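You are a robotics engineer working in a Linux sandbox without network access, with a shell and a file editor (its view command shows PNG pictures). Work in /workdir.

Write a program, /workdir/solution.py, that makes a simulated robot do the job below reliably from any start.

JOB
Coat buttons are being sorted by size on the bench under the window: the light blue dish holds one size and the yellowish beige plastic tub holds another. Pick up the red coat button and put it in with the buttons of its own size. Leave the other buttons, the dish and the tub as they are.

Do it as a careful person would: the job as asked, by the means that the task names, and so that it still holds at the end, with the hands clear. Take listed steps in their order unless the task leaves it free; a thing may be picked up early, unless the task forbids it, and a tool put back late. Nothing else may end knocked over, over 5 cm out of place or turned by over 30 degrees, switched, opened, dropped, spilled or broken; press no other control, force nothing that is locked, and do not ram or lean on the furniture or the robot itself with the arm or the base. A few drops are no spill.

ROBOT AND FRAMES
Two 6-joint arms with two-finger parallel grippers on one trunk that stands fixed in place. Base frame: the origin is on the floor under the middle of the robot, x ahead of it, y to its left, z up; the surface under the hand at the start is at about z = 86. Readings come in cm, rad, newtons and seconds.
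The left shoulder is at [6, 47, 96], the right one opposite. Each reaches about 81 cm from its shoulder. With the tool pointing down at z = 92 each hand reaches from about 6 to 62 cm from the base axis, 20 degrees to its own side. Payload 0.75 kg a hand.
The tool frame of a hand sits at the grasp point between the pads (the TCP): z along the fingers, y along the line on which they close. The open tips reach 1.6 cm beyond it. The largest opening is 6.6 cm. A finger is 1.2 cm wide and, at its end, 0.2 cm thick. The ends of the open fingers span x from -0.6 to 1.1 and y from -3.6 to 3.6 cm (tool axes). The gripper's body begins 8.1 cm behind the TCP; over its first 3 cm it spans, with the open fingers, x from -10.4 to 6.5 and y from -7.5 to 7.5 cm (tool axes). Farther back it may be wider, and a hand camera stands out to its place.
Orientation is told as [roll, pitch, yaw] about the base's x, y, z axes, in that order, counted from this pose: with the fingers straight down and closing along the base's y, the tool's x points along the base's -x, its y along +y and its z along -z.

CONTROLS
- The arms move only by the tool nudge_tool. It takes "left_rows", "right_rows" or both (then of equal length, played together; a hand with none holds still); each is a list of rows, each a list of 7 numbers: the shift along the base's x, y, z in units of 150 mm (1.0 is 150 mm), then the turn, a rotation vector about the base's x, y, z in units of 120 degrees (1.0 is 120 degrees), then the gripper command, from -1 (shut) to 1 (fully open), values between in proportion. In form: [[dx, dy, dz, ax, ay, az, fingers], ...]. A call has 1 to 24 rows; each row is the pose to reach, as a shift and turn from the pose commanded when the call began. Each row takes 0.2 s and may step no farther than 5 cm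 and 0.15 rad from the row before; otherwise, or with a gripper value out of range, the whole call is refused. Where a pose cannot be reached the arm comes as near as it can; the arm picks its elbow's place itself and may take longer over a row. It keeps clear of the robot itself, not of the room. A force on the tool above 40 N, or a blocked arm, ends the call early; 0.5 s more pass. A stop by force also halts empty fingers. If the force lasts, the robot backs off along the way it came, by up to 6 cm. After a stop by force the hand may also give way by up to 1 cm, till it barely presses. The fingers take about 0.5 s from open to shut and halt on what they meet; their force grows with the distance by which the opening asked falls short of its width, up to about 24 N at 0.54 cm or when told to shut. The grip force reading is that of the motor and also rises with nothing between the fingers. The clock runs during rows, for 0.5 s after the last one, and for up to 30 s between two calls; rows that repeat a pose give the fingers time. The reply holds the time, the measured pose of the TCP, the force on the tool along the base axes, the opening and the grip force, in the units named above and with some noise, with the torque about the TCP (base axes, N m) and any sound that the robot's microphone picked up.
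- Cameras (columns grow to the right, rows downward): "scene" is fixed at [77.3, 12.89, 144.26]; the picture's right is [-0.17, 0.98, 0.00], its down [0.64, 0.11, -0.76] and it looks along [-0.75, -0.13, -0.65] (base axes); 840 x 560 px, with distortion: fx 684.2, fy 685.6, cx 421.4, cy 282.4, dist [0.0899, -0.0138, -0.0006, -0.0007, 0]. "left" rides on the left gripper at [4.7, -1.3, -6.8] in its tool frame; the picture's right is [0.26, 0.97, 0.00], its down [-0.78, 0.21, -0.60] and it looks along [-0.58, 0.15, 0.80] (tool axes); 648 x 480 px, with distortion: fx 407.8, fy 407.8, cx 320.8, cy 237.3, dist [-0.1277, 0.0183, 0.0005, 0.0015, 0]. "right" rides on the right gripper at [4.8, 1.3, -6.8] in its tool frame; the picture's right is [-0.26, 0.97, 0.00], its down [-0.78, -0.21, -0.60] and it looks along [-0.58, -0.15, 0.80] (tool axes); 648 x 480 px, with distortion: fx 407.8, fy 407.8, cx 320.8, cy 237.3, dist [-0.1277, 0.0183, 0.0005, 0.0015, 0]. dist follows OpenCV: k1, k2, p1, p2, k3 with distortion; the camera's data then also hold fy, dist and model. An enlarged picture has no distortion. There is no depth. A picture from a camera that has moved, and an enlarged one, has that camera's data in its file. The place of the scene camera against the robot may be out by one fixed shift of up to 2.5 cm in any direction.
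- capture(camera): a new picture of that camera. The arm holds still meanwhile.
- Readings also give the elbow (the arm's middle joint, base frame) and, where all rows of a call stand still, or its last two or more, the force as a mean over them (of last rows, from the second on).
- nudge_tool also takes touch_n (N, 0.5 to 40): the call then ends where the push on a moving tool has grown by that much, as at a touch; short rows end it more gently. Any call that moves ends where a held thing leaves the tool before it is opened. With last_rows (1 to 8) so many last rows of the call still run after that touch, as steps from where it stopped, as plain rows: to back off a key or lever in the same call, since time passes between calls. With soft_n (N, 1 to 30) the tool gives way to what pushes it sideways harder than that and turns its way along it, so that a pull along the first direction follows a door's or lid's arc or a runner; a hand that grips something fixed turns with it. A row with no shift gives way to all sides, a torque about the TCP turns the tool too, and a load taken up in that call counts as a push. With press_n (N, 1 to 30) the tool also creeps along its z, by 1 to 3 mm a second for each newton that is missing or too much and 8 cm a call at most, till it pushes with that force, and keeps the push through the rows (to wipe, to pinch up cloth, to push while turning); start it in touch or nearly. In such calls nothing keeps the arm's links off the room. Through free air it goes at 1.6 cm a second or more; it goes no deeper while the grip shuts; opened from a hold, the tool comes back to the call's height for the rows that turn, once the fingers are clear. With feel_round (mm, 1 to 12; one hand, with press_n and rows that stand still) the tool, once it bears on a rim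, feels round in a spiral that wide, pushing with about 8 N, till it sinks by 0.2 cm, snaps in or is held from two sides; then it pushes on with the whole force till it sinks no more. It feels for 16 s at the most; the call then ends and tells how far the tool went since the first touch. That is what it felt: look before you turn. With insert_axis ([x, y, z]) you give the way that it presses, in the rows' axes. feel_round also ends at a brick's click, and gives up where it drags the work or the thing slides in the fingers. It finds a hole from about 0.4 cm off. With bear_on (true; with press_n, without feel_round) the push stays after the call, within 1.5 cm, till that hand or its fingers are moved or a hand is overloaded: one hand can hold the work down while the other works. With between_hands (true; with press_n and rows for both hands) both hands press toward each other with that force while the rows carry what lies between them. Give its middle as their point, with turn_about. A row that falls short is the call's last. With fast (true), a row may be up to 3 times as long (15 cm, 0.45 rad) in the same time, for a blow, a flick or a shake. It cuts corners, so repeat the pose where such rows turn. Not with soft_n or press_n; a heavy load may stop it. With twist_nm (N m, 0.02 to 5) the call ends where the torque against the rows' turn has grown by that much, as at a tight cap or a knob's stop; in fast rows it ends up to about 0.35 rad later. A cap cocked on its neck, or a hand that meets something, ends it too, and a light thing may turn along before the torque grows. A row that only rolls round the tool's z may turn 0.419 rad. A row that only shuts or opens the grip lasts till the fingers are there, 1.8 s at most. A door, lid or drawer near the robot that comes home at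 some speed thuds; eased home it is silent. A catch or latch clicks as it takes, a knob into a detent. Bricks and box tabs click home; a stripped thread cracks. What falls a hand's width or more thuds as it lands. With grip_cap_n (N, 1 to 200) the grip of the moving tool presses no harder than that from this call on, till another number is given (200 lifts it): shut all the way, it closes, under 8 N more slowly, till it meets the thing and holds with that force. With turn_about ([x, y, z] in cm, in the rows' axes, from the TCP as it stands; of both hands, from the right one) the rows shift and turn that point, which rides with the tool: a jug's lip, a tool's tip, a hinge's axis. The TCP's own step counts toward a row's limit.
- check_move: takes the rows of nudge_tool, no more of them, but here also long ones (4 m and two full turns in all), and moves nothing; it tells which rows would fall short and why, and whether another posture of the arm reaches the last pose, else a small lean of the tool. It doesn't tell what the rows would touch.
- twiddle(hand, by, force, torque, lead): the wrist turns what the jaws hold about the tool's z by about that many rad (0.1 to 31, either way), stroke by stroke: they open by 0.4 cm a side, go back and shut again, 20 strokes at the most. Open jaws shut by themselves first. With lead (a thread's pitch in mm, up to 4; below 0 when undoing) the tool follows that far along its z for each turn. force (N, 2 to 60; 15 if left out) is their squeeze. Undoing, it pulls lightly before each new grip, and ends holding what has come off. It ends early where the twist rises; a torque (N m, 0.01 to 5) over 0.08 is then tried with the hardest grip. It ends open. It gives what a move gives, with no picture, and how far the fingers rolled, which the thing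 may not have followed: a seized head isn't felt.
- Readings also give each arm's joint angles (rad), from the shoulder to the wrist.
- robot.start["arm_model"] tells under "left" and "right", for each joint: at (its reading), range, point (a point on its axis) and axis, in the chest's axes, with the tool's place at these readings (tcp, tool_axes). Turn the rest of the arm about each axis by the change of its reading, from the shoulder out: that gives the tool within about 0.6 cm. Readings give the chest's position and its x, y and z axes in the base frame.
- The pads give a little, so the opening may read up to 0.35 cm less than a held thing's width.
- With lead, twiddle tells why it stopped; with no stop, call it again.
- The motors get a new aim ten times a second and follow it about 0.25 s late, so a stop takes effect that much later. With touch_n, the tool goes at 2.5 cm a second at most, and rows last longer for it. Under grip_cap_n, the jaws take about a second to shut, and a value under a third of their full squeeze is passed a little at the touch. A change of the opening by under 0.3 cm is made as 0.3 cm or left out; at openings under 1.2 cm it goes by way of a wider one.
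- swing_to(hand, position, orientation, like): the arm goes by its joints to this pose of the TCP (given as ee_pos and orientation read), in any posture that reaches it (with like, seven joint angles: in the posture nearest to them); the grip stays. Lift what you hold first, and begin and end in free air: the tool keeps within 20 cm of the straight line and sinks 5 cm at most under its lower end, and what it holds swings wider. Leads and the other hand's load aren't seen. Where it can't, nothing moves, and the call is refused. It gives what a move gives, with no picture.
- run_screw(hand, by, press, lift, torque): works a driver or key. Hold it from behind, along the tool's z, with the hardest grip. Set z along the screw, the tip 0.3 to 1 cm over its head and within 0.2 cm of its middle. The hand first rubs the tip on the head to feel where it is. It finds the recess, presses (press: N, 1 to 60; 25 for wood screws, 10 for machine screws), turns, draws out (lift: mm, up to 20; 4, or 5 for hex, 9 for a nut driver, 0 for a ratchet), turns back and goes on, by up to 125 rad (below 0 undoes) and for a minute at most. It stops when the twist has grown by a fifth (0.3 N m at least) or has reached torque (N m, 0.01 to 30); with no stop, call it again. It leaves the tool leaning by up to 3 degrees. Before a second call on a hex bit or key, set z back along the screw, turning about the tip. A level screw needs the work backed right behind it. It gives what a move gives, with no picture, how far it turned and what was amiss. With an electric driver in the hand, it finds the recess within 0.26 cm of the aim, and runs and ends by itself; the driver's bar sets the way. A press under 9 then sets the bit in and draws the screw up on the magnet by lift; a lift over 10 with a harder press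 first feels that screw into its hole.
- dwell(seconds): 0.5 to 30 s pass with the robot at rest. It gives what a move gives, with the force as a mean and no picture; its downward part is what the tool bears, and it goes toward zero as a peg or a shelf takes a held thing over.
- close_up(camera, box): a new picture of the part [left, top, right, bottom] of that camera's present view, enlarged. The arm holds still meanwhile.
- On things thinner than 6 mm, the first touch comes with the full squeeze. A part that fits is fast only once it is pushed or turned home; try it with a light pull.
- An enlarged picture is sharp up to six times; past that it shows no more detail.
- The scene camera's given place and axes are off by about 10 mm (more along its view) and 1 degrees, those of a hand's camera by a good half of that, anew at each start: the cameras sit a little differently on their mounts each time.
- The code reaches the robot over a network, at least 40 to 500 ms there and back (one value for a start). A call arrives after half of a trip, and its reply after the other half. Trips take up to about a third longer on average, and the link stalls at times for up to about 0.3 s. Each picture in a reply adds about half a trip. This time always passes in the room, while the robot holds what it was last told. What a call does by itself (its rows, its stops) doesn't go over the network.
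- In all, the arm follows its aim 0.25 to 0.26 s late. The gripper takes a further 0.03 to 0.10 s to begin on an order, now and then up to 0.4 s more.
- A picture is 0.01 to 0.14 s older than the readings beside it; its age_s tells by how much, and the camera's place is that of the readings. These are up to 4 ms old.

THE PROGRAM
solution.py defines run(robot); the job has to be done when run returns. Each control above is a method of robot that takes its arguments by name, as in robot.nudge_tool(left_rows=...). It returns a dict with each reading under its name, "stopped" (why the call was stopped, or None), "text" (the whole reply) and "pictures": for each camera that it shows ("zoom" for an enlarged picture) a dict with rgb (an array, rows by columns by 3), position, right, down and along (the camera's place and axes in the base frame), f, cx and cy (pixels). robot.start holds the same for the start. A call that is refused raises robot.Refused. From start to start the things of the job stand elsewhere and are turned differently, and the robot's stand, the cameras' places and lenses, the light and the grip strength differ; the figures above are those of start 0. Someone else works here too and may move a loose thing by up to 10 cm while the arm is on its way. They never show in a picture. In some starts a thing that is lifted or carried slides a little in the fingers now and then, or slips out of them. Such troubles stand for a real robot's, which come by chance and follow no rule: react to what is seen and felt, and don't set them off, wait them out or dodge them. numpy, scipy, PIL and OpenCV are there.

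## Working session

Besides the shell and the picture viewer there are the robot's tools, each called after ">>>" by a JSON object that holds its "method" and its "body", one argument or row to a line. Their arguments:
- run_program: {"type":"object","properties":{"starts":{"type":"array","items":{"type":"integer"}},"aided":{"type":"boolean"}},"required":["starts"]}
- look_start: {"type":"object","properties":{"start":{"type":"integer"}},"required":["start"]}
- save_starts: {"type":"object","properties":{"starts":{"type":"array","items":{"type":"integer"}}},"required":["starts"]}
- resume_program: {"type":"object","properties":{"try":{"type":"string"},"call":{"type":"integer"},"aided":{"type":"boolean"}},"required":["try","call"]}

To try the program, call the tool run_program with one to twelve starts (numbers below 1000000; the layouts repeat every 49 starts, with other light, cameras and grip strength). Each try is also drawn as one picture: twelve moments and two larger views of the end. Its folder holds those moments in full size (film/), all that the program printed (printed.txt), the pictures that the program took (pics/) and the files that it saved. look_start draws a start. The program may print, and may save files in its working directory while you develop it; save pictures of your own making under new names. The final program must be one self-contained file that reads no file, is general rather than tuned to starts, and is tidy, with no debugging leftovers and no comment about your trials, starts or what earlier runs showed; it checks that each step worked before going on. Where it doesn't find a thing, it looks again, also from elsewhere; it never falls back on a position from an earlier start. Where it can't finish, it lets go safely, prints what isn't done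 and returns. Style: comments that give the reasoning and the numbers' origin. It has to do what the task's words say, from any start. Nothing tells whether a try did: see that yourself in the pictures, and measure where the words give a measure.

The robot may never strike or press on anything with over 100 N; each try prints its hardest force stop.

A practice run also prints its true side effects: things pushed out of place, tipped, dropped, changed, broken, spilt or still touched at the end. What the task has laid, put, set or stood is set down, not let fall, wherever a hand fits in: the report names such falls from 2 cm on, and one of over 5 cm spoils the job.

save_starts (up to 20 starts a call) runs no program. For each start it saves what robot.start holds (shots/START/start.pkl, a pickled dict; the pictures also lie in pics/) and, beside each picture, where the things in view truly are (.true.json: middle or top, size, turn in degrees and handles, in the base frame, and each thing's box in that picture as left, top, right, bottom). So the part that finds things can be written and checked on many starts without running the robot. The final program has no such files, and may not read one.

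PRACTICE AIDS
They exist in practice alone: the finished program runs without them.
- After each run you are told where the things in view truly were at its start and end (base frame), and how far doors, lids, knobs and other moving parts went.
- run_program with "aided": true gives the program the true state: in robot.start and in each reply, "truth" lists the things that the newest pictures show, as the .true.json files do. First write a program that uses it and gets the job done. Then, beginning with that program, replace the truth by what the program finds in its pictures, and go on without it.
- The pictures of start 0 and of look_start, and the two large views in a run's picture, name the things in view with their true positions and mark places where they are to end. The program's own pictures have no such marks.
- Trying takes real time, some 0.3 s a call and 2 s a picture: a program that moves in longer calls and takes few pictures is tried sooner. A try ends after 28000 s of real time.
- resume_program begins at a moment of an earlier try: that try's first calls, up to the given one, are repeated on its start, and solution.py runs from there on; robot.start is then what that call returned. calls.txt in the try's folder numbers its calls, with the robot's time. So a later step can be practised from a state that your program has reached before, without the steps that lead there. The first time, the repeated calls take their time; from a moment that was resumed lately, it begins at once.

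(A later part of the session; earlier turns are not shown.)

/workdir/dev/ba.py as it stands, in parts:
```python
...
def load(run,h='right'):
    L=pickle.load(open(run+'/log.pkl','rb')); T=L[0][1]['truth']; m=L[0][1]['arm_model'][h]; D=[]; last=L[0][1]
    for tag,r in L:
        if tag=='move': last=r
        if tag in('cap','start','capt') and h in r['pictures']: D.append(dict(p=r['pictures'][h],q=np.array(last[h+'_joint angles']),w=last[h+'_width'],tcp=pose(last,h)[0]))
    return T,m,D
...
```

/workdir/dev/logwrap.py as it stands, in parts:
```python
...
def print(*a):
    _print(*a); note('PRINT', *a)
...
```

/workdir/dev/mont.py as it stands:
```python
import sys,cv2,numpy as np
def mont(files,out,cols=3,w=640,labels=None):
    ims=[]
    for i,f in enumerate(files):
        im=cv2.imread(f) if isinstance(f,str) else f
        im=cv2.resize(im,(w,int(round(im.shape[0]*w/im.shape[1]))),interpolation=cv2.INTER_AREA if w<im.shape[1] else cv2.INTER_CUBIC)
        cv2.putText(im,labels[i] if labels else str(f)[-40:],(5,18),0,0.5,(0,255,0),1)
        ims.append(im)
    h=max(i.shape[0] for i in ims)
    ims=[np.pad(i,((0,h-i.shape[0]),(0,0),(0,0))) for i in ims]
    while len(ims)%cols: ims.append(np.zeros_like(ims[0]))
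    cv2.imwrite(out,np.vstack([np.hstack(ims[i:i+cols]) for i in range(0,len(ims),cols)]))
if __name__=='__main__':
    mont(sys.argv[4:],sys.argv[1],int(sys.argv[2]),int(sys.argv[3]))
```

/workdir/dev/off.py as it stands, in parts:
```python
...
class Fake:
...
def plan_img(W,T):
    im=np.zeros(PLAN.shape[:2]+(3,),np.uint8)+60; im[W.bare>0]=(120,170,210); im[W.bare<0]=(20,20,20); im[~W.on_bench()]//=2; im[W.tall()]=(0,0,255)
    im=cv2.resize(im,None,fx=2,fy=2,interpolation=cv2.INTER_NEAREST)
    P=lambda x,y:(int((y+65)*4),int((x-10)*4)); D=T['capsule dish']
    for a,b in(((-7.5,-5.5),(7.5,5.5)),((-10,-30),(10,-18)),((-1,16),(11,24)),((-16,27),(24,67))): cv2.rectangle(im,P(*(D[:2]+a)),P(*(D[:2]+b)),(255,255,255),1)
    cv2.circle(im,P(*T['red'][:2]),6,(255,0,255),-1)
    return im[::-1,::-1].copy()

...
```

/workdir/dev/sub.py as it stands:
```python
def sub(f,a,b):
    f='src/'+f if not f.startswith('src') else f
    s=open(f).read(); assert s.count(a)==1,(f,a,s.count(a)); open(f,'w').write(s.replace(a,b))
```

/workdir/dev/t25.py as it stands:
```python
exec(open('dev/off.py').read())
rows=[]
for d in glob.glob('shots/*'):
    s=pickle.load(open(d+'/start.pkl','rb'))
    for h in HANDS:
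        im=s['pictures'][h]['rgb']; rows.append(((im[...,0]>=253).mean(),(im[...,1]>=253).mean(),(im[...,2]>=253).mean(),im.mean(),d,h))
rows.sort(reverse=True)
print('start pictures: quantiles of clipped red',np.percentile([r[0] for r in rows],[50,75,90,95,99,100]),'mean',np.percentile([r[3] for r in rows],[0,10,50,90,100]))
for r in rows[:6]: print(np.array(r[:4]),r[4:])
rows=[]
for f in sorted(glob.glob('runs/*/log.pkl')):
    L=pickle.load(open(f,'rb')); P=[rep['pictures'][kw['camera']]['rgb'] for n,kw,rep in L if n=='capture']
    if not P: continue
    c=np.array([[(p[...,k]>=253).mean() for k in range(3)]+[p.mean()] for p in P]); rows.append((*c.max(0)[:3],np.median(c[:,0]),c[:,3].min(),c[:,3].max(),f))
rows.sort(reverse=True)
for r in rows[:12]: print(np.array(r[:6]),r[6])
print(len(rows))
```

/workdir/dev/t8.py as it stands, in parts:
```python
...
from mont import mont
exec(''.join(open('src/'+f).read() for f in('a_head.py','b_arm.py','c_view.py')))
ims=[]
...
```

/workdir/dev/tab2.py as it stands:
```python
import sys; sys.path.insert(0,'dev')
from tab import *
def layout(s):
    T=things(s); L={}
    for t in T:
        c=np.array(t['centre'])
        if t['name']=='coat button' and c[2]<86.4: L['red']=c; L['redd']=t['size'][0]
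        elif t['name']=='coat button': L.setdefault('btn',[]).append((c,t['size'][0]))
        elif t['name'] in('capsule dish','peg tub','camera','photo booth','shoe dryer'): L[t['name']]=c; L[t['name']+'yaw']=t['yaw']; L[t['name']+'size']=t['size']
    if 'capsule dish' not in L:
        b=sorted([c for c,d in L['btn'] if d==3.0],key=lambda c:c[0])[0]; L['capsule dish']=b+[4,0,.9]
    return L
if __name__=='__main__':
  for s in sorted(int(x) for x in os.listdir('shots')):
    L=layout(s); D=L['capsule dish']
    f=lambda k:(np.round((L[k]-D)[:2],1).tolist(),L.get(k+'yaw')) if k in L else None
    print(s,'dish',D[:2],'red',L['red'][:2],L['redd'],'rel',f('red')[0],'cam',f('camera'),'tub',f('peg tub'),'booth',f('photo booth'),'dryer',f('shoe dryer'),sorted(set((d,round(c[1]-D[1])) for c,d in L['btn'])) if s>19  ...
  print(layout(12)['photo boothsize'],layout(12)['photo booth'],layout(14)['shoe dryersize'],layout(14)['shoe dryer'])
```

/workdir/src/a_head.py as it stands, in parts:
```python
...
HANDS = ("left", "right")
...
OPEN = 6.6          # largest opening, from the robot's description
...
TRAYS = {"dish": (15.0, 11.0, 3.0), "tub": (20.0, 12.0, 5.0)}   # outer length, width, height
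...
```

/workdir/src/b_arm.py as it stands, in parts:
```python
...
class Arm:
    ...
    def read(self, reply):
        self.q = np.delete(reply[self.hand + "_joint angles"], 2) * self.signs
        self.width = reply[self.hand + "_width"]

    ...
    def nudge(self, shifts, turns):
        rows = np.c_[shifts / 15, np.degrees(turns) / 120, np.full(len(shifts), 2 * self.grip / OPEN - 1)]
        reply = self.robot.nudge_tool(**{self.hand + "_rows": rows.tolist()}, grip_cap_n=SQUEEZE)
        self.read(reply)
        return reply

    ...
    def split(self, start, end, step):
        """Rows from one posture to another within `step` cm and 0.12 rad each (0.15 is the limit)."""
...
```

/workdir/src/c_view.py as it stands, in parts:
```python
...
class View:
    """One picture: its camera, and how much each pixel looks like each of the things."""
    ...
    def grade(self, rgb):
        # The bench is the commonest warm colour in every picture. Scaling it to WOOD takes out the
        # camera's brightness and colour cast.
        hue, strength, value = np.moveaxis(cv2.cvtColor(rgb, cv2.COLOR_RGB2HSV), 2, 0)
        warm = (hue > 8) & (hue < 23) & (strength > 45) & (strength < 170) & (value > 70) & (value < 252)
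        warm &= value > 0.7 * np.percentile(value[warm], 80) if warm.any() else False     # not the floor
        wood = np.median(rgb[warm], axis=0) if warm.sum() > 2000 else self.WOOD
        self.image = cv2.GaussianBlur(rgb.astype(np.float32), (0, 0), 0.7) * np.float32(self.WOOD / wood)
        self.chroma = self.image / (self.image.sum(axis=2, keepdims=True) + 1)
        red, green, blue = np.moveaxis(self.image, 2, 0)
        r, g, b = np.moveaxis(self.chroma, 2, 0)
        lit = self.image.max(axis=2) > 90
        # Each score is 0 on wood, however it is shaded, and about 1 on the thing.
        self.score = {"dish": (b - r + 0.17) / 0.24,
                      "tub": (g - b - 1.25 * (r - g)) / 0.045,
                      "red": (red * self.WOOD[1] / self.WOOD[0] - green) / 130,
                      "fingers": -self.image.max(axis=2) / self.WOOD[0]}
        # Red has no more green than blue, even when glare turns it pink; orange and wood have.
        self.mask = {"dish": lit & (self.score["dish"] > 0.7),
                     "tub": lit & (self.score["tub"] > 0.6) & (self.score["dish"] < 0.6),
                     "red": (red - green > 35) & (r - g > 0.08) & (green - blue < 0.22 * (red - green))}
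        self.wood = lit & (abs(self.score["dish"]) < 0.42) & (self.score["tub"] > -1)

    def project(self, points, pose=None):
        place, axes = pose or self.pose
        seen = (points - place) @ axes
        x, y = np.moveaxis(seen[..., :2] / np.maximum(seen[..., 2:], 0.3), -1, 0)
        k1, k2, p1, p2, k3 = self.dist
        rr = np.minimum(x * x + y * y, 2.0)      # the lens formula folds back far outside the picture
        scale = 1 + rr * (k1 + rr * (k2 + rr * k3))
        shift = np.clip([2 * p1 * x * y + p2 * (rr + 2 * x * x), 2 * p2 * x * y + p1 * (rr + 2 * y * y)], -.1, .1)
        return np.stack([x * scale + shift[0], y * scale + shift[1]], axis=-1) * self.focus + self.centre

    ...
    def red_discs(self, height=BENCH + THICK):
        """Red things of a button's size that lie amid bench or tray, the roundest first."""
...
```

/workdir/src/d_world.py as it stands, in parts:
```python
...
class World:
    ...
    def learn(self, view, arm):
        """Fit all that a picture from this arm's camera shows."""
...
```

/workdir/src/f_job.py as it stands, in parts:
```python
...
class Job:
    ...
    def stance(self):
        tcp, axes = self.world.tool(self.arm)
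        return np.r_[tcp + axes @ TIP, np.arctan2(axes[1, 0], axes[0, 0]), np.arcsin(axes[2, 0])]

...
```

```bash
cd /workdir; sed -i "s#sorted(glob.glob('runs/\*/log.pkl'))#[f for f in sorted(glob.glob('runs/*/log.pkl')) if f>'runs/008']#" dev/t25.py; python3 dev/t25.py | tail -14
```

```text
[  0.31   0.04   0.02 152.03] ('shots/17', 'left')
[  0.55   0.43   0.09   0.33 117.76 191.09] runs/028_start222/log.pkl
[  0.39   0.02   0.01   0.16  88.24 158.49] runs/011_start64/log.pkl
[  0.37   0.02   0.     0.29 144.15 163.49] runs/008_start64/log.pkl
[  0.32   0.2    0.04   0.   102.11 161.63] runs/023_start153/log.pkl
[  0.32   0.04   0.04   0.02 109.65 163.12] runs/018_start29/log.pkl
[  0.28   0.04   0.01   0.05 104.21 161.44] runs/019_start50/log.pkl
[  0.27   0.07   0.03   0.   119.36 163.16] runs/028_start213/log.pkl
[  0.27   0.06   0.1    0.   117.2  166.85] runs/019_start67/log.pkl
[  0.26   0.18   0.1    0.05  97.96 169.51] runs/023_start152/log.pkl
[  0.25   0.05   0.02   0.04 111.3  158.36] runs/012_start36/log.pkl
[  0.23   0.03   0.04   0.    82.02 166.18] runs/020_start67/log.pkl
[  0.23   0.05   0.05   0.05  98.96 158.54] runs/009_start6/log.pkl
65
```

```bash
cd /workdir; cat > dev/t26.py <<'EOF'
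# replay logs with the bench's green brought to a given level; compare with the plain replay
exec(open('dev/off.py').read())
from multiprocessing import Pool
def note(*a): pass
def replay(L,gain,upto=None):
    J=Job(Fake(L[0][2])); W=J.world; F=[]; R=[]; tall=[]
    for i,(name,kw,rep) in enumerate(L):
        if name=='nudge_tool':
            a=J.arms[list(kw)[0][:-5]]; a.read(rep); a.grip=(list(kw.values())[0][-1][6]+1)/2*OPEN
        if name=='capture':
            h=kw['camera']; p=dict(rep['pictures'][h]); p['rgb']=np.clip(p['rgb']*gain,0,255).astype(np.uint8)
            v=View(p); W.learn(v,J.arms[h]); F.append(v.fitted); J.arm=J.arms[h]
            R.append(np.r_[W['red']-J.stance()[:2],J.stance()[2]]); tall.append(int(W.tall().sum()) if W.known-set(HANDS) else 0)
    return W,F,np.array(R),tall
def one(r):
    cv2.setNumThreads(0)
    L=pickle.load(open(r+'/log.pkl','rb')); T=layout(int(r.split('start')[1])%49)
    p=next(rep['pictures'][kw['camera']]['rgb'] for n,kw,rep in L if n=='capture')
    g=np.percentile(p[:150,200:500,1],50); out=[]; base=None
    for level in LEVELS:
        W,F,R,tall=replay(L,level/g if level else 1.0)
        base=R if base is None else base
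        low=base[:,2]<88
        err=lambda n,k:'%.1f'%np.linalg.norm(W[n][:2]-T[k][:2]) if n in W.known and k in T else '-'
        out.append('%3d:'%(level or g)+' '.join(n[0]+str(sum(n in f for f in F)) for n in('fingers','dish','tub','red'))+' e%s/%s'%(err('dish','capsule dish'),err('tub','peg tub'))+' o%d/%d'%tuple(len(W.others[t]) for t in TRAYS)+' T%d'%max(tall)+' d%.2f'%(abs(R-base)[low].max() if low.any() else 0))
    return r[5:]+' n%d | '%len(F)+' | '.join(out)
LEVELS=eval(sys.argv[1])
with Pool(2) as P:
    for s in P.imap(one,sys.argv[2:]): print(s,flush=True)
EOF
export OMP_NUM_THREADS=1 OPENBLAS_NUM_THREADS=1; time python3 dev/t26.py '[0,235,265]' runs/028_start222 runs/028_start213 runs/028_start216 runs/028_start219 runs/028_start221 runs/028_start224 runs/028_start228 runs/023_start163 runs/023_start156 runs/023_start152
```

```text
028_start222 n26 | 250:f24 d24 t2 r23 e0.3/1.1 o2/2 T5374 d0.00 | 235:f21 d6 t0 r23 e0.5/- o2/0 T5023 d0.15 | 265:f24 d19 t7 r23 e0.2/51.2 o2/0 T6281 d0.00
028_start213 n11 | 231:f11 d6 t2 r6 e1.1/0.5 o2/2 T1156 d0.00 | 235:f11 d6 t2 r6 e1.1/0.5 o2/2 T1194 d0.01 | 265:f11 d6 t2 r6 e1.4/0.7 o2/2 T1430 d0.05
028_start216 n10 | 154:f7 d6 t1 r6 e0.7/0.2 o2/2 T978 d0.00 | 235:f7 d6 t1 r6 e0.7/0.3 o2/2 T1064 d0.04 | 265:f7 d6 t0 r6 e0.8/- o2/0 T2089 d0.05
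028_start219 n10 | 168:f10 d5 t4 r8 e0.5/- o2/2 T1790 d0.00 | 235:f10 d1 t2 r8 e0.9/- o2/2 T1286 d0.02 | 265:f10 d0 t2 r8 e-/- o0/2 T2049 d0.33
028_start221 n10 | 181:f9 d6 t4 r6 e0.2/0.2 o2/2 T819 d0.00 | 235:f9 d0 t4 r6 e-/0.8 o0/2 T821 d0.09 | 265:f9 d0 t4 r6 e-/50.7 o0/2 T1608 d0.33
028_start224 n10 | 176:f10 d7 t3 r7 e0.4/0.5 o2/2 T1788 d0.00 | 235:f10 d6 t2 r7 e0.3/17.0 o2/0 T1833 d0.06 | 265:f10 d1 t0 r7 e0.5/- o2/0 T1865 d0.02
028_start228 n10 | 211:f8 d5 t1 r7 e0.5/0.5 o2/2 T1150 d0.00 | 235:f8 d5 t3 r7 e0.5/23.5 o2/2 T1213 d0.00 | 265:f9 d5 t2 r8 e0.5/0.5 o2/2 T1429 d0.03
023_start163 n12 | 180:f12 d5 t2 r10 e1.3/- o2/2 T1800 d0.00 | 235:f12 d5 t2 r10 e1.4/- o2/2 T1863 d0.05 | 265:f12 d0 t0 r10 e-/- o0/0 T2131 d0.08
023_start156 n12 | 186:f12 d8 t6 r10 e0.2/0.2 o2/2 T1171 d0.00 | 235:f12 d7 t0 r10 e0.8/- o2/0 T2348 d0.04 | 265:f12 d7 t0 r10 e0.6/- o2/0 T4265 d0.03
023_start152 n13 | 231:f10 d9 t1 r6 e0.4/0.4 o2/2 T2032 d0.00 | 235:f10 d9 t1 r6 e0.4/0.3 o2/2 T1980 d0.01 | 265:f10 d0 t0 r6 e-/- o0/0 T591 d0.05
real	1m31.728s
user	2m51.061s
sys	0m0.800s
```

```bash
cd /workdir; cat > /tmp/e4.py <<'EOF'
exec(open('dev/sub.py').read())
sub('c_view.py', '''        self.image = cv2.GaussianBlur(rgb.astype(np.float32), (0, 0), 0.7) * np.float32(self.WOOD / wood)
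        self.chroma = self.image / (self.image.sum(axis=2, keepdims=True) + 1)
        red, green, blue = np.moveaxis(self.image, 2, 0)
''', '''        self.image = cv2.GaussianBlur(self.restored(rgb * (self.WOOD / wood), rgb > 251), (0, 0), 0.7)
        self.chroma = self.image / (self.image.sum(axis=2, keepdims=True) + 1)
        red, green, blue = np.moveaxis(self.image, 2, 0)
''')
sub('c_view.py', '''    def project(self, points, pose=None):
''', '''    def restored(self, image, clipped):
        """The image with its overexposed channels raised to what they likely were.

        Wood clips in red first and then in green, which would turn it as yellow as the tub. The dish
        clips in blue first.
        """
        red, green, blue = np.moveaxis(image / self.WOOD, 2, 0)
        warm = clipped[..., 0] & ~clipped[..., 2]
        green = np.where(warm & clipped[..., 1], np.maximum(green, blue), green)
        red = np.where(warm, np.maximum(red, green), red)
        image = np.dstack([red, green, blue]) * self.WOOD
        image[..., 2] = np.where(clipped[..., 2], image.max(axis=2), image[..., 2])
        return np.float32(image)

    def project(self, points, pose=None):
''')
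EOF
python3 /tmp/e4.py; export OMP_NUM_THREADS=1 OPENBLAS_NUM_THREADS=1; python3 dev/t26.py '[0,235,265]' runs/028_start222 runs/028_start213 runs/028_start216 runs/028_start219 runs/028_start221 runs/028_start224 runs/028_start228 runs/023_start163 runs/023_start156 runs/023_start152
cat > dev/t24.py <<'EOF'
exec(open('dev/off.py').read())
def note(*a): pass
ims=[]
for a in sys.argv[1:]:
    r,i,level=a.split(':'); i=int(i); level=float(level)
    L=pickle.load(open(glob.glob('runs/*start'+r)[-1]+'/log.pkl','rb')); caps=[(kw['camera'],rep) for n,kw,rep in L if n=='capture']
    g=np.percentile(caps[0][1]['pictures'][caps[0][0]]['rgb'][:150,200:500,1],50)
    h,rep=caps[i]; p=dict(rep['pictures'][h]); p['rgb']=np.clip(p['rgb']*(level/g if level else 1.),0,255).astype(np.uint8); v=View(p)
    jet=lambda x:cv2.applyColorMap(np.clip(x,0,255).astype(np.uint8),cv2.COLORMAP_JET)
    m=np.dstack([v.mask['dish'],v.mask['tub'],v.mask['red']]).astype(np.uint8)*255; m[v.wood&(m.max(2)==0)]=110
    ims+=[p['rgb'][...,::-1].copy(),jet(v.score['dish']*100+64),jet(v.score['tub']*64+96),m]
mont(ims,'dev/m1.png',4,380,['']*len(ims))
EOF
python3 dev/t24.py 222:0:0 222:1:0 221:1:235 219:1:265
```

```text
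028_start222 n26 | 250:f24 d24 t0 r23 e0.1/- o2/0 T3533 d0.00 | 235:f21 d6 t0 r23 e0.5/- o2/0 T5028 d0.20 | 265:f24 d24 t0 r23 e0.0/- o2/0 T3663 d0.06
028_start213 n11 | 231:f11 d8 t2 r6 e1.4/0.7 o2/2 T1134 d0.00 | 235:f11 d8 t2 r6 e1.4/0.6 o2/2 T1170 d0.00 | 265:f11 d8 t0 r6 e1.4/- o2/0 T1426 d0.05
028_start216 n10 | 154:f7 d6 t1 r6 e0.7/0.2 o2/2 T978 d0.00 | 235:f7 d6 t0 r6 e0.7/- o2/0 T1081 d0.01 | 265:f7 d6 t0 r6 e0.7/- o2/0 T1145 d0.01
028_start219 n10 | 168:f10 d5 t4 r8 e0.5/- o2/2 T1790 d0.00 | 235:f10 d5 t0 r8 e0.3/- o2/0 T1340 d0.07 | 265:f10 d5 t0 r8 e0.3/- o2/0 T1333 d0.14
028_start221 n10 | 181:f9 d6 t4 r6 e0.2/0.2 o2/2 T820 d0.00 | 235:f9 d6 t0 r6 e0.3/- o2/0 T829 d0.03 | 265:f9 d6 t0 r6 e0.2/- o2/0 T855 d0.05
028_start224 n10 | 176:f10 d7 t3 r7 e0.4/0.6 o2/2 T1755 d0.00 | 235:f10 d7 t0 r7 e0.4/- o2/0 T1526 d0.05 | 265:f10 d7 t0 r7 e0.6/- o2/0 T1726 d0.11
028_start228 n10 | 211:f8 d5 t1 r7 e0.5/0.5 o2/2 T1167 d0.00 | 235:f9 d5 t0 r7 e0.5/- o2/0 T1203 d0.00 | 265:f9 d5 t0 r8 e0.5/- o2/0 T1014 d0.02
023_start163 n12 | 180:f12 d5 t2 r10 e1.4/- o2/2 T1754 d0.00 | 235:f12 d5 t0 r10 e1.4/- o2/0 T1868 d0.05 | 265:f12 d5 t0 r10 e1.4/- o2/0 T1815 d0.07
023_start156 n12 | 186:f12 d8 t4 r10 e0.3/0.2 o2/2 T1176 d0.00 | 235:f12 d8 t0 r10 e0.7/- o2/0 T1682 d0.03 | 265:f12 d8 t0 r10 e0.7/- o2/0 T2765 d0.05
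023_start152 n13 | 231:f10 d10 t0 r6 e0.3/- o2/0 T2570 d0.00 | 235:f10 d10 t0 r6 e0.4/- o2/0 T2539 d0.03 | 265:f10 d10 t0 r6 e0.3/- o2/0 T2934 d0.12
```

View /workdir/dev/m1.png

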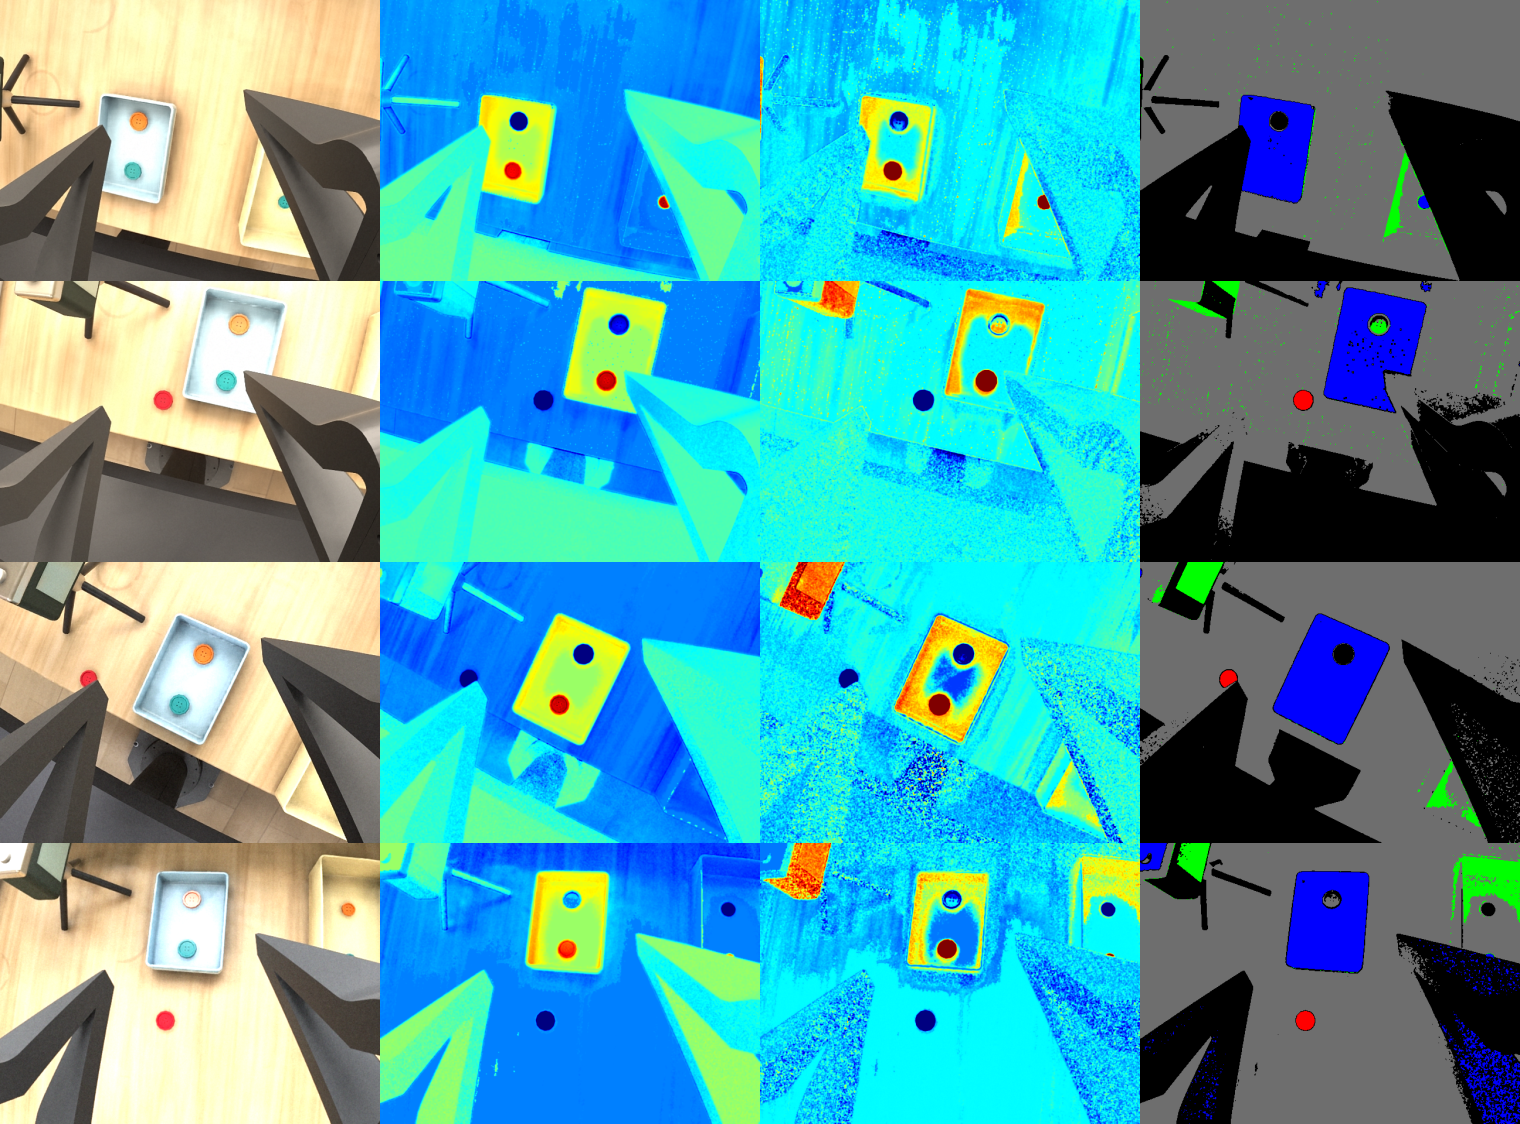

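```bash
cd /workdir; cat > dev/t27.py <<'EOF'
exec(open('dev/off.py').read())
from multiprocessing import Pool
def note(*a): pass
def one(a):
    cv2.setNumThreads(0); r,level=a
    L=pickle.load(open(r+'/log.pkl','rb')); T=layout(int(r.split('start')[1])%49); t=open(r+'/out.txt').read(); t=t[:re.search('^PRINT The red button is',t,re.M).start()]
    at=int(re.findall(r'call (\d+)',t)[-1])
    p=next(rep['pictures'][kw['camera']]['rgb'] for n,kw,rep in L if n=='capture'); g=np.percentile(p[:150,200:500,1],50)
    J=Job(Fake(L[0][2])); W=J.world
    for i,(name,kw,rep) in enumerate(L[:at+1]):
        if name=='nudge_tool':
            a=J.arms[list(kw)[0][:-5]]; a.read(rep)
        if name=='capture':
            h=kw['camera']; p=dict(rep['pictures'][h]); p['rgb']=np.clip(p['rgb']*(level/g if level else 1.),0,255).astype(np.uint8)
            v=View(p); W.learn(v,J.arms[h])
    d=v.red_discs(); s=d[0][1] if d else np.nan
    return r,level,s,*[np.median(W.others[k],axis=0)[2] if W.others[k] else np.nan for k in TRAYS],plan_img(W,T)
runs=[r for r in sorted(glob.glob('runs/0[12]*_start*')) if r>'runs/017' and not r.startswith(('runs/019','runs/020','runs/021'))]
with Pool(2) as P: R=P.map(one,[(r,l) for l in(0,255) for r in runs])
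for l in(0,255):
    A=np.array([x[2:5] for x in R if x[1]==l]); m=np.log(A[:,1]/A[:,0])
    np.set_printoptions(precision=3); print(l,len(A),'missing',np.isnan(A).sum(0),'red',np.nanpercentile(A[:,0],[0,50,100]),'dish',np.nanpercentile(A[:,1],[0,50,100]),'tub',np.nanpercentile(A[:,2],[0,50,100]),'misfit',np.nanpercentile(m,[0,10,50,90,100]))
S=sorted([x for x in R if x[1]==255],key=lambda x:-(x[5][...,2]>250).sum())[:6]
mont([x[5] for x in S],'dev/m1.png',3,500,[x[0][5:] for x in S])
EOF
export OMP_NUM_THREADS=1 OPENBLAS_NUM_THREADS=1; python3 dev/t27.py
```

```text
0 38 missing [0 0 6] red [2.806 2.925 3.003] dish [2.789 2.943 3.007] tub [2.018 2.131 2.179] misfit [-0.066 -0.028  0.002  0.025  0.051]
255 38 missing [ 0  0 38] red [2.796 2.914 2.995] dish [2.75  2.932 3.02 ] tub [nan nan nan] misfit [-0.053 -0.022  0.002  0.028  0.05 ]
numpy/lib/_nanfunctions_impl.py:1406: RuntimeWarning: All-NaN slice encountered
  return _nanquantile_unchecked(
```

View /workdir/dev/m1.png

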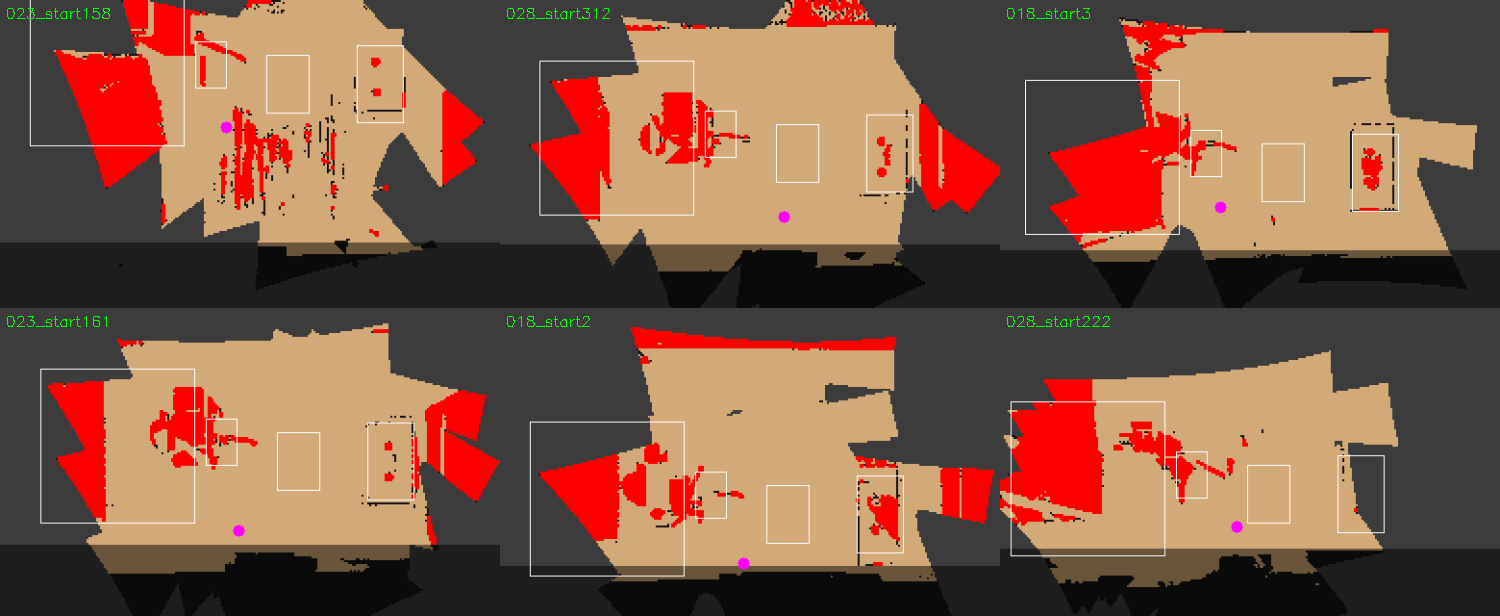

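```bash
cd /workdir; ls; ls dev; wc -l src/*; cat src/a_head.py src/c_view.py
```

```text
dev
pics
runs
shots
solution.py
src
start0
ba.py
booth.py
build.sh
calls.py
clear.py
exp1.py
exp2.py
exp3.py
exp4.py
final.sh
fing.py
fing2.py
fit.py
force.py
hooks.py
kin.py
lib.py
logwrap.py
m1.png
m2.png
mont.py
off.py
rep.py
slip.py
sub.py
t1.py
t10.py
t11.py
t12.py
t13.py
t14.py
t15.py
t16.py
t17.py
t18.py
t19.py
t2.py
t20.py
t21.py
t22.py
t23.py
t24.py
t25.py
t26.py
t27.py
t3.py
t4.py
t5.py
t6.py
t7.py
t8.py
t9.py
tab.py
tab2.py
tp.py
   97 src/a_head.py
  187 src/b_arm.py
  207 src/c_view.py
  238 src/d_world.py
  154 src/e_plan.py
  283 src/f_job.py
 1166 total
"""Put the red coat button in with the buttons of its own size.

The hand works turned half round and leaning outward. Its camera then looks
straight down, and its bulky housing trails behind, away from what stands on
the bench. Dish, tub, button and fingertips are fitted to the pictures together
with the errors of the arm, because a pinch on a rim 0.4 cm high needs
millimetres and the readings alone are out by degrees.

Lengths are in cm, angles in rad, places in the base frame.
"""
import itertools

import cv2
import numpy as np
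from scipy import ndimage
from scipy.spatial import ConvexHull
from scipy.spatial.transform import Rotation

HANDS = ("left", "right")
UP = np.array([0.0, 0.0, 1.0])
BENCH = 86.0        # the work surface, from the robot's description
OPEN = 6.6          # largest opening, from the robot's description
THICK = 0.4         # thickness of a coat button
FLOOR = 0.4         # a tray's buttons lie this far above the bench
WALL = 0.3          # thickness of a tray's wall
PLAY = 1.4          # how much wider than the button the fingers are opened to take it
RELEASE = 0.9       # and to let it go: the pads' give of 0.35 cm, and 0.3 cm a side
SQUEEZE = 8.0       # N; ample for a few grams, and a button that slips from it isn't shot across the bench
HOVER = 12.0        # height above the bench from which the fingertips come down in a straight line
TRAVEL = BENCH + 25     # the hands start about this high, clear of what stands on the bench
TRAYS = {"dish": (15.0, 11.0, 3.0), "tub": (20.0, 12.0, 5.0)}   # outer length, width, height


class Setback(Exception):
    """A step did not work, but may at another attempt."""


class Impasse(Exception):
    """The job cannot be done."""


def turn(vector):
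    return Rotation.from_rotvec(vector).as_matrix()


def about(axis, angle):
    """Rotation matrices about the x, y or z axis (0, 1, 2), for one angle or an array of them."""
    cos, sin = np.cos(angle), np.sin(angle)
    i, j = (axis + 1) % 3, (axis + 2) % 3
    out = np.zeros(np.shape(angle) + (3, 3))
    out[..., axis, axis] = 1
    out[..., i, i], out[..., j, j], out[..., j, i], out[..., i, j] = cos, cos, sin, -sin
    return out


def unit(vector):
    return vector / np.linalg.norm(vector, axis=-1, keepdims=True)


def camera_pose(picture):
    axes = np.array([picture["right"], picture["down"], picture["along"]], float).T
    return np.array(picture["position"], float), Rotation.from_matrix(axes).as_matrix()


def prism(outline, height):
    return np.vstack([np.c_[outline, np.full(len(outline), z)] for z in (0.0, height)])


def circle(radius, count=24):
    angle = np.arange(count) * 2 * np.pi / count
    return radius * np.c_[np.cos(angle), np.sin(angle)]


def tray_shape(name):
    """Corner points of a tray: a box whose upright edges are rounded to 0.9 cm."""
    length, width, height = TRAYS[name]
    arc = circle(0.9, 20) @ about(2, np.pi / 20)[:2, :2]
    return prism(arc + np.sign(arc) * [length / 2 - 0.9, width / 2 - 0.9], height)


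# The last 2.5 cm of one finger in tool axes, y counted from its pad, as the hand cameras show it:
# four corners of the tip, then the same four edges farther up.
FINGER = np.array([[-0.21, -0.02, 1.64], [-0.26, 0.17, 1.60], [0.76, 0.00, 1.68], [0.76, 0.15, 1.70],
                   [-1.07, 0.22, -0.80], [-0.85, 0.82, -0.90], [1.38, 0.00, -0.90], [1.27, 1.17, -0.78]])


def finger_shape(width, side, length=2.5):
    points = np.vstack([FINGER[:4], FINGER[:4] + (FINGER[4:] - FINGER[:4]) * length / 2.5])
    return (points + [0, width / 2, 0]) * [1, side, 1]


# Midway between the fingers' corners that touch the bench first when the hand leans outward.
TIP = FINGER[0] * [1, 0, 1]
# The near face of the gripper's body and its far face 3 cm behind, from the robot's description.
BODY = np.array(list(itertools.product(np.linspace(-10.4, 6.5, 6), np.linspace(-7.5, 7.5, 5), [-8.1, -11.1])))


# ---------------------------------------------------------------------------------------------
# Pictures

class View:
    """One picture: its camera, and how much each pixel looks like each of the things."""

    WOOD = np.array([220.0, 180.0, 130.0], np.float32)      # the bench's colour in plain light

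    def __init__(self, picture):
        self.focus = np.array([picture["f"], picture.get("fy", picture["f"])])
        self.centre = np.array([picture["cx"], picture["cy"]])
        self.dist = np.array(picture.get("dist", np.zeros(5)), float)
        self.pose = camera_pose(picture)
        self.hidden = np.zeros(picture["rgb"].shape[:2], bool)      # what the hand's own fingers cover
        self.fitted = set()         # the things that were found in it
        self.grade(np.ascontiguousarray(picture["rgb"]))

    def grade(self, rgb):
        # The bench is the commonest warm colour in every picture. Scaling it to WOOD takes out the
        # camera's brightness and colour cast.
        hue, strength, value = np.moveaxis(cv2.cvtColor(rgb, cv2.COLOR_RGB2HSV), 2, 0)
        warm = (hue > 8) & (hue < 23) & (strength > 45) & (strength < 170) & (value > 70) & (value < 252)
        warm &= value > 0.7 * np.percentile(value[warm], 80) if warm.any() else False     # not the floor
        wood = np.median(rgb[warm], axis=0) if warm.sum() > 2000 else self.WOOD
        self.image = cv2.GaussianBlur(self.restored(rgb * (self.WOOD / wood), rgb > 251), (0, 0), 0.7)
        self.chroma = self.image / (self.image.sum(axis=2, keepdims=True) + 1)
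        red, green, blue = np.moveaxis(self.image, 2, 0)
        r, g, b = np.moveaxis(self.chroma, 2, 0)
        lit = self.image.max(axis=2) > 90
        # Each score is 0 on wood, however it is shaded, and about 1 on the thing.
        self.score = {"dish": (b - r + 0.17) / 0.24,
                      "tub": (g - b - 1.25 * (r - g)) / 0.045,
                      "red": (red * self.WOOD[1] / self.WOOD[0] - green) / 130,
                      "fingers": -self.image.max(axis=2) / self.WOOD[0]}
        # Red has no more green than blue, even when glare turns it pink; orange and wood have.
        self.mask = {"dish": lit & (self.score["dish"] > 0.7),
                     "tub": lit & (self.score["tub"] > 0.6) & (self.score["dish"] < 0.6),
                     "red": (red - green > 35) & (r - g > 0.08) & (green - blue < 0.22 * (red - green))}
        self.wood = lit & (abs(self.score["dish"]) < 0.42) & (self.score["tub"] > -1)

    def restored(self, image, clipped):
        """The image with its overexposed channels raised to what they likely were.

        Wood clips in red first and then in green, which would turn it as yellow as the tub. The dish
        clips in blue first.
        """
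        red, green, blue = np.moveaxis(image / self.WOOD, 2, 0)
        warm = clipped[..., 0] & ~clipped[..., 2]
        green = np.where(warm & clipped[..., 1], np.maximum(green, blue), green)
        red = np.where(warm, np.maximum(red, green), red)
        image = np.dstack([red, green, blue]) * self.WOOD
        image[..., 2] = np.where(clipped[..., 2], image.max(axis=2), image[..., 2])
        return np.float32(image)

    def project(self, points, pose=None):
        place, axes = pose or self.pose
        seen = (points - place) @ axes
        x, y = np.moveaxis(seen[..., :2] / np.maximum(seen[..., 2:], 0.3), -1, 0)
        k1, k2, p1, p2, k3 = self.dist
        rr = np.minimum(x * x + y * y, 2.0)      # the lens formula folds back far outside the picture
        scale = 1 + rr * (k1 + rr * (k2 + rr * k3))
        shift = np.clip([2 * p1 * x * y + p2 * (rr + 2 * x * x), 2 * p2 * x * y + p1 * (rr + 2 * y * y)], -.1, .1)
        return np.stack([x * scale + shift[0], y * scale + shift[1]], axis=-1) * self.focus + self.centre

    def ground(self, pixels, height):
        """Where the rays through these pixels meet the level plane at this height."""
        flat = ((np.asarray(pixels, float) - self.centre) / self.focus).reshape(-1, 1, 2)
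        flat = cv2.undistortPoints(flat, np.eye(3), self.dist)[:, 0]
        place, axes = self.pose
        rays = np.c_[flat, np.ones(len(flat))] @ axes.T
        return place + rays * (height - place[2]) / np.minimum(rays[:, 2:], -1e-3)

    def cover(self, shapes, margin):
        """The pixels within `margin` of these convex shapes."""
        cover = np.zeros(self.hidden.shape, np.uint8)
        for shape in shapes:
            cv2.fillConvexPoly(cover, cv2.convexHull(self.project(shape).astype(np.int32)), 1)
        return cv2.dilate(cover, np.ones((2 * margin + 1,) * 2)) > 0

    def calm(self):
        """The pixels of wood with no edge within half a cell of PLAN, as seen from travelling height."""
        edges = cv2.Canny(np.clip(self.image[..., 1], 0, 255).astype(np.uint8), 40, 90)
        return self.wood & (cv2.dilate(edges, np.ones((9, 9))) == 0)

    def pick(self, image, pixels, outside):
        """The values of an image at these pixels; `outside` off the picture and behind the fingers."""
        image = np.where(self.hidden, outside, image).astype(np.float32)
        return ndimage.map_coordinates(image, [pixels[..., 1], pixels[..., 0]], order=1, cval=outside)

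    def outline(self, shape, pose):
        """Points 3 px apart round a convex shape's outline: as mixes of its corners, and normals."""
        seen = (shape - pose[0]) @ pose[1]
        if seen[:, 2].min() < 1.0:
            return np.zeros((0, len(shape))), np.zeros((0, 2))
        flat = seen[:, :2] / seen[:, 2:]
        hull = ConvexHull(flat).vertices
        corner = np.eye(len(shape))
        mixes, ways = [], []
        for a, b in zip(hull, np.roll(hull, -1)):
            count = int(np.clip(np.linalg.norm(flat[a] - flat[b]) * self.focus[0] / 3, 1, 150))
            part = (np.arange(count)[:, None] + 0.5) / count
            mixes.append((1 - part) * corner[a] + part * corner[b])
            ways.append(np.tile(corner[b] - corner[a], (count, 1)))
        mixes, ways = np.vstack(mixes), np.vstack(ways)
        along = unit(self.project((mixes + 1e-3 * ways) @ shape, pose) - self.project(mixes @ shape, pose))
        return mixes, np.c_[along[:, 1], -along[:, 0]]

    def edges(self, name, pixels, normals, reach):
        """Where a thing's score falls most along each normal, within `reach` px.

        Returns these places, which of them are true edges, and which could be looked at at all.
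        """
        offsets = np.arange(-reach - 3, reach + 3.1, 0.5)
        line = self.pick(self.score[name], pixels[:, None] + offsets[:, None] * normals[:, None], np.nan)
        # The mean of 3 px inside less that of 3 px outside.
        fall = sum(np.roll(line, k, axis=1) - np.roll(line, -k, axis=1) for k in range(1, 7))[:, 6:-6] / 6
        fall = np.nan_to_num(fall, nan=-1.0)
        best = fall.argmax(axis=1)
        inner = np.clip(best, 1, fall.shape[1] - 2)
        before, peak, after = (fall[np.arange(len(fall)), inner + k] for k in (-1, 0, 1))
        offset = offsets[6 + inner] + 0.25 * (before - after) / np.minimum(before - 2 * peak + after, -1e-6)
        found = (best == inner) & (peak > 0.2) & (before > 0) & (after > 0)
        return pixels + offset[:, None] * normals, found, fall[:, fall.shape[1] // 2] > -1

    def disc(self, contour, height):
        """Middle, diameter and roundness of the button with this outline, its top at this height.

        The diameter is taken across the line of sight, where the button's side adds nothing to it.
        """
        points = self.ground(cv2.convexHull(contour)[:, 0], height)[:, :2]
        along = unit(points.mean(axis=0) - self.pose[0][:2] + 1e-6)
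        axes = np.array([along, [-along[1], along[0]]])
        low, high = (points @ axes.T).min(axis=0), (points @ axes.T).max(axis=0)
        # The outline runs through the middles of the outermost pixels: half a pixel short each side.
        pixel = (points.mean(axis=0) - self.pose[0][:2]) @ self.pose[1][:2, 2]
        pixel = (pixel + (height - self.pose[0][2]) * self.pose[1][2, 2]) / self.focus[0]
        length, diameter = high - low + pixel
        area = cv2.contourArea(points.astype(np.float32)) if len(points) > 2 else 0.0
        roundness = area / (np.pi / 4 * max(length - pixel, diameter - pixel, 0.1) ** 2)
        return (low + high) / 2 @ axes, diameter, roundness

    def red_discs(self, height=BENCH + THICK):
        """Red things of a button's size that lie amid bench or tray, the roundest first."""
        mask = cv2.morphologyEx((self.mask["red"] & ~self.hidden).astype(np.uint8), cv2.MORPH_CLOSE, np.ones((3, 3)))
        support = self.wood | self.mask["dish"] | self.mask["tub"] | (self.image.min(axis=2) > 180)
        found = []
        for contour in cv2.findContours(mask, cv2.RETR_EXTERNAL, cv2.CHAIN_APPROX_NONE)[0]:
            if len(contour) < 16:
                continue
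            middle, diameter, roundness = self.disc(contour, height)
            ring = np.c_[middle + circle(diameter / 2 + 1.2), np.full(24, height)]
            ring = self.pick(support, self.project(ring), np.nan)
            # Half the ring has to be bench: the red shoes on the rack below it have none round them.
            if 1.2 < diameter < 5 and roundness > 0.35 and np.nansum(ring) >= max(6, 0.5 * np.isfinite(ring).sum()):
                found.append((middle, diameter, roundness))
        return sorted(found, key=lambda disc: -disc[2])

    def find_tray(self, name):
        """A tray's likeliest pose (x, y, yaw), to a cell and 5 degrees, and the share of it that shows there."""
        length, width, height = TRAYS[name]
        # A cell under the tray shows its colour both at the bench's height and at the rim's.
        signs = np.where(self.mask[name], 1.0, -1.0)
        evidence = np.minimum(*(self.pick(signs, self.project(PLAN + UP * z), 0) for z in (BENCH, BENCH + height)))
        span = np.arange(-28, 29) * CELL
        stencil = np.stack(np.meshgrid(span, span, indexing="ij"), -1)
        yaws, match = np.radians(np.arange(-90, 90, 5)), []
        for yaw in yaws:
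            beyond = (abs(stencil @ about(2, yaw)[:2, :2]) - [length / 2, width / 2]).max(axis=2)
            within, outside = (cv2.filter2D(evidence, -1, part / part.sum(), borderType=cv2.BORDER_CONSTANT)
                               for part in (beyond < 0, (beyond > 0) & (beyond < 2)))
            match.append(np.minimum(within, -outside))      # its colour within, and none in a band round it
        k, i, j = np.unravel_index(np.argmax(match), np.shape(match))
        return np.r_[PLAN[i, j, :2], yaws[k]], match[k][i, j]

    def buttons_in(self, name, pose):
        """Middle, diameter and roundness of whatever differs in colour from a tray's floor."""
        length, width, _ = TRAYS[name]
        height = BENCH + FLOOR + THICK
        inside = np.ones(self.hidden.shape, bool)
        for z in (height, BENCH + TRAYS[name][2]):      # the floor, as far as it shows through the rim
            corners = np.array([[1, 1], [-1, 1], [-1, -1], [1, -1]]) * [length / 2 - 0.4, width / 2 - 0.4]
            border = np.vstack([np.linspace(a, b, 8) for a, b in zip(corners, np.roll(corners, -1, axis=0))])
            pixels = self.project(placed(np.c_[border, np.full(len(border), z - BENCH)], pose))
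            inside &= cv2.fillPoly(np.zeros(inside.shape, np.uint8), [pixels.astype(np.int32)], 1) > 0
        inside &= ~self.hidden
        if inside.sum() < 200:
            return []
        # Shade shifts the floor's chroma by up to 0.05; a coloured button differs by 0.2.
        odd = np.linalg.norm(self.chroma - np.median(self.chroma[inside], axis=0), axis=2) > 0.09
        odd = cv2.morphologyEx((odd & inside).astype(np.uint8), cv2.MORPH_CLOSE, np.ones((3, 3)))
        contours = cv2.findContours(odd, cv2.RETR_EXTERNAL, cv2.CHAIN_APPROX_NONE)[0]
        within = ndimage.binary_erosion(inside, iterations=2)       # a button cut off would measure small
        discs = [self.disc(contour, height) for contour in contours
                 if len(contour) >= 16 and within[contour[:, 0, 1], contour[:, 0, 0]].all()]
        return [disc for disc in discs if 1.2 < disc[1] < 5 and disc[2] > 0.7]


def placed(shape, pose):
    """A shape stood on the bench at pose = (x, y, yaw)."""
    return shape @ about(2, pose[2]).T + [pose[0], pose[1], BENCH]


# The plan of all that the arms can reach, in cells of half a centimetre.
CELL = 0.5
PLAN = np.stack(np.meshgrid(np.arange(10, 90, CELL), np.arange(-65, 65, CELL), [0.0], indexing="ij"), -1)[:, :, 0]
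```

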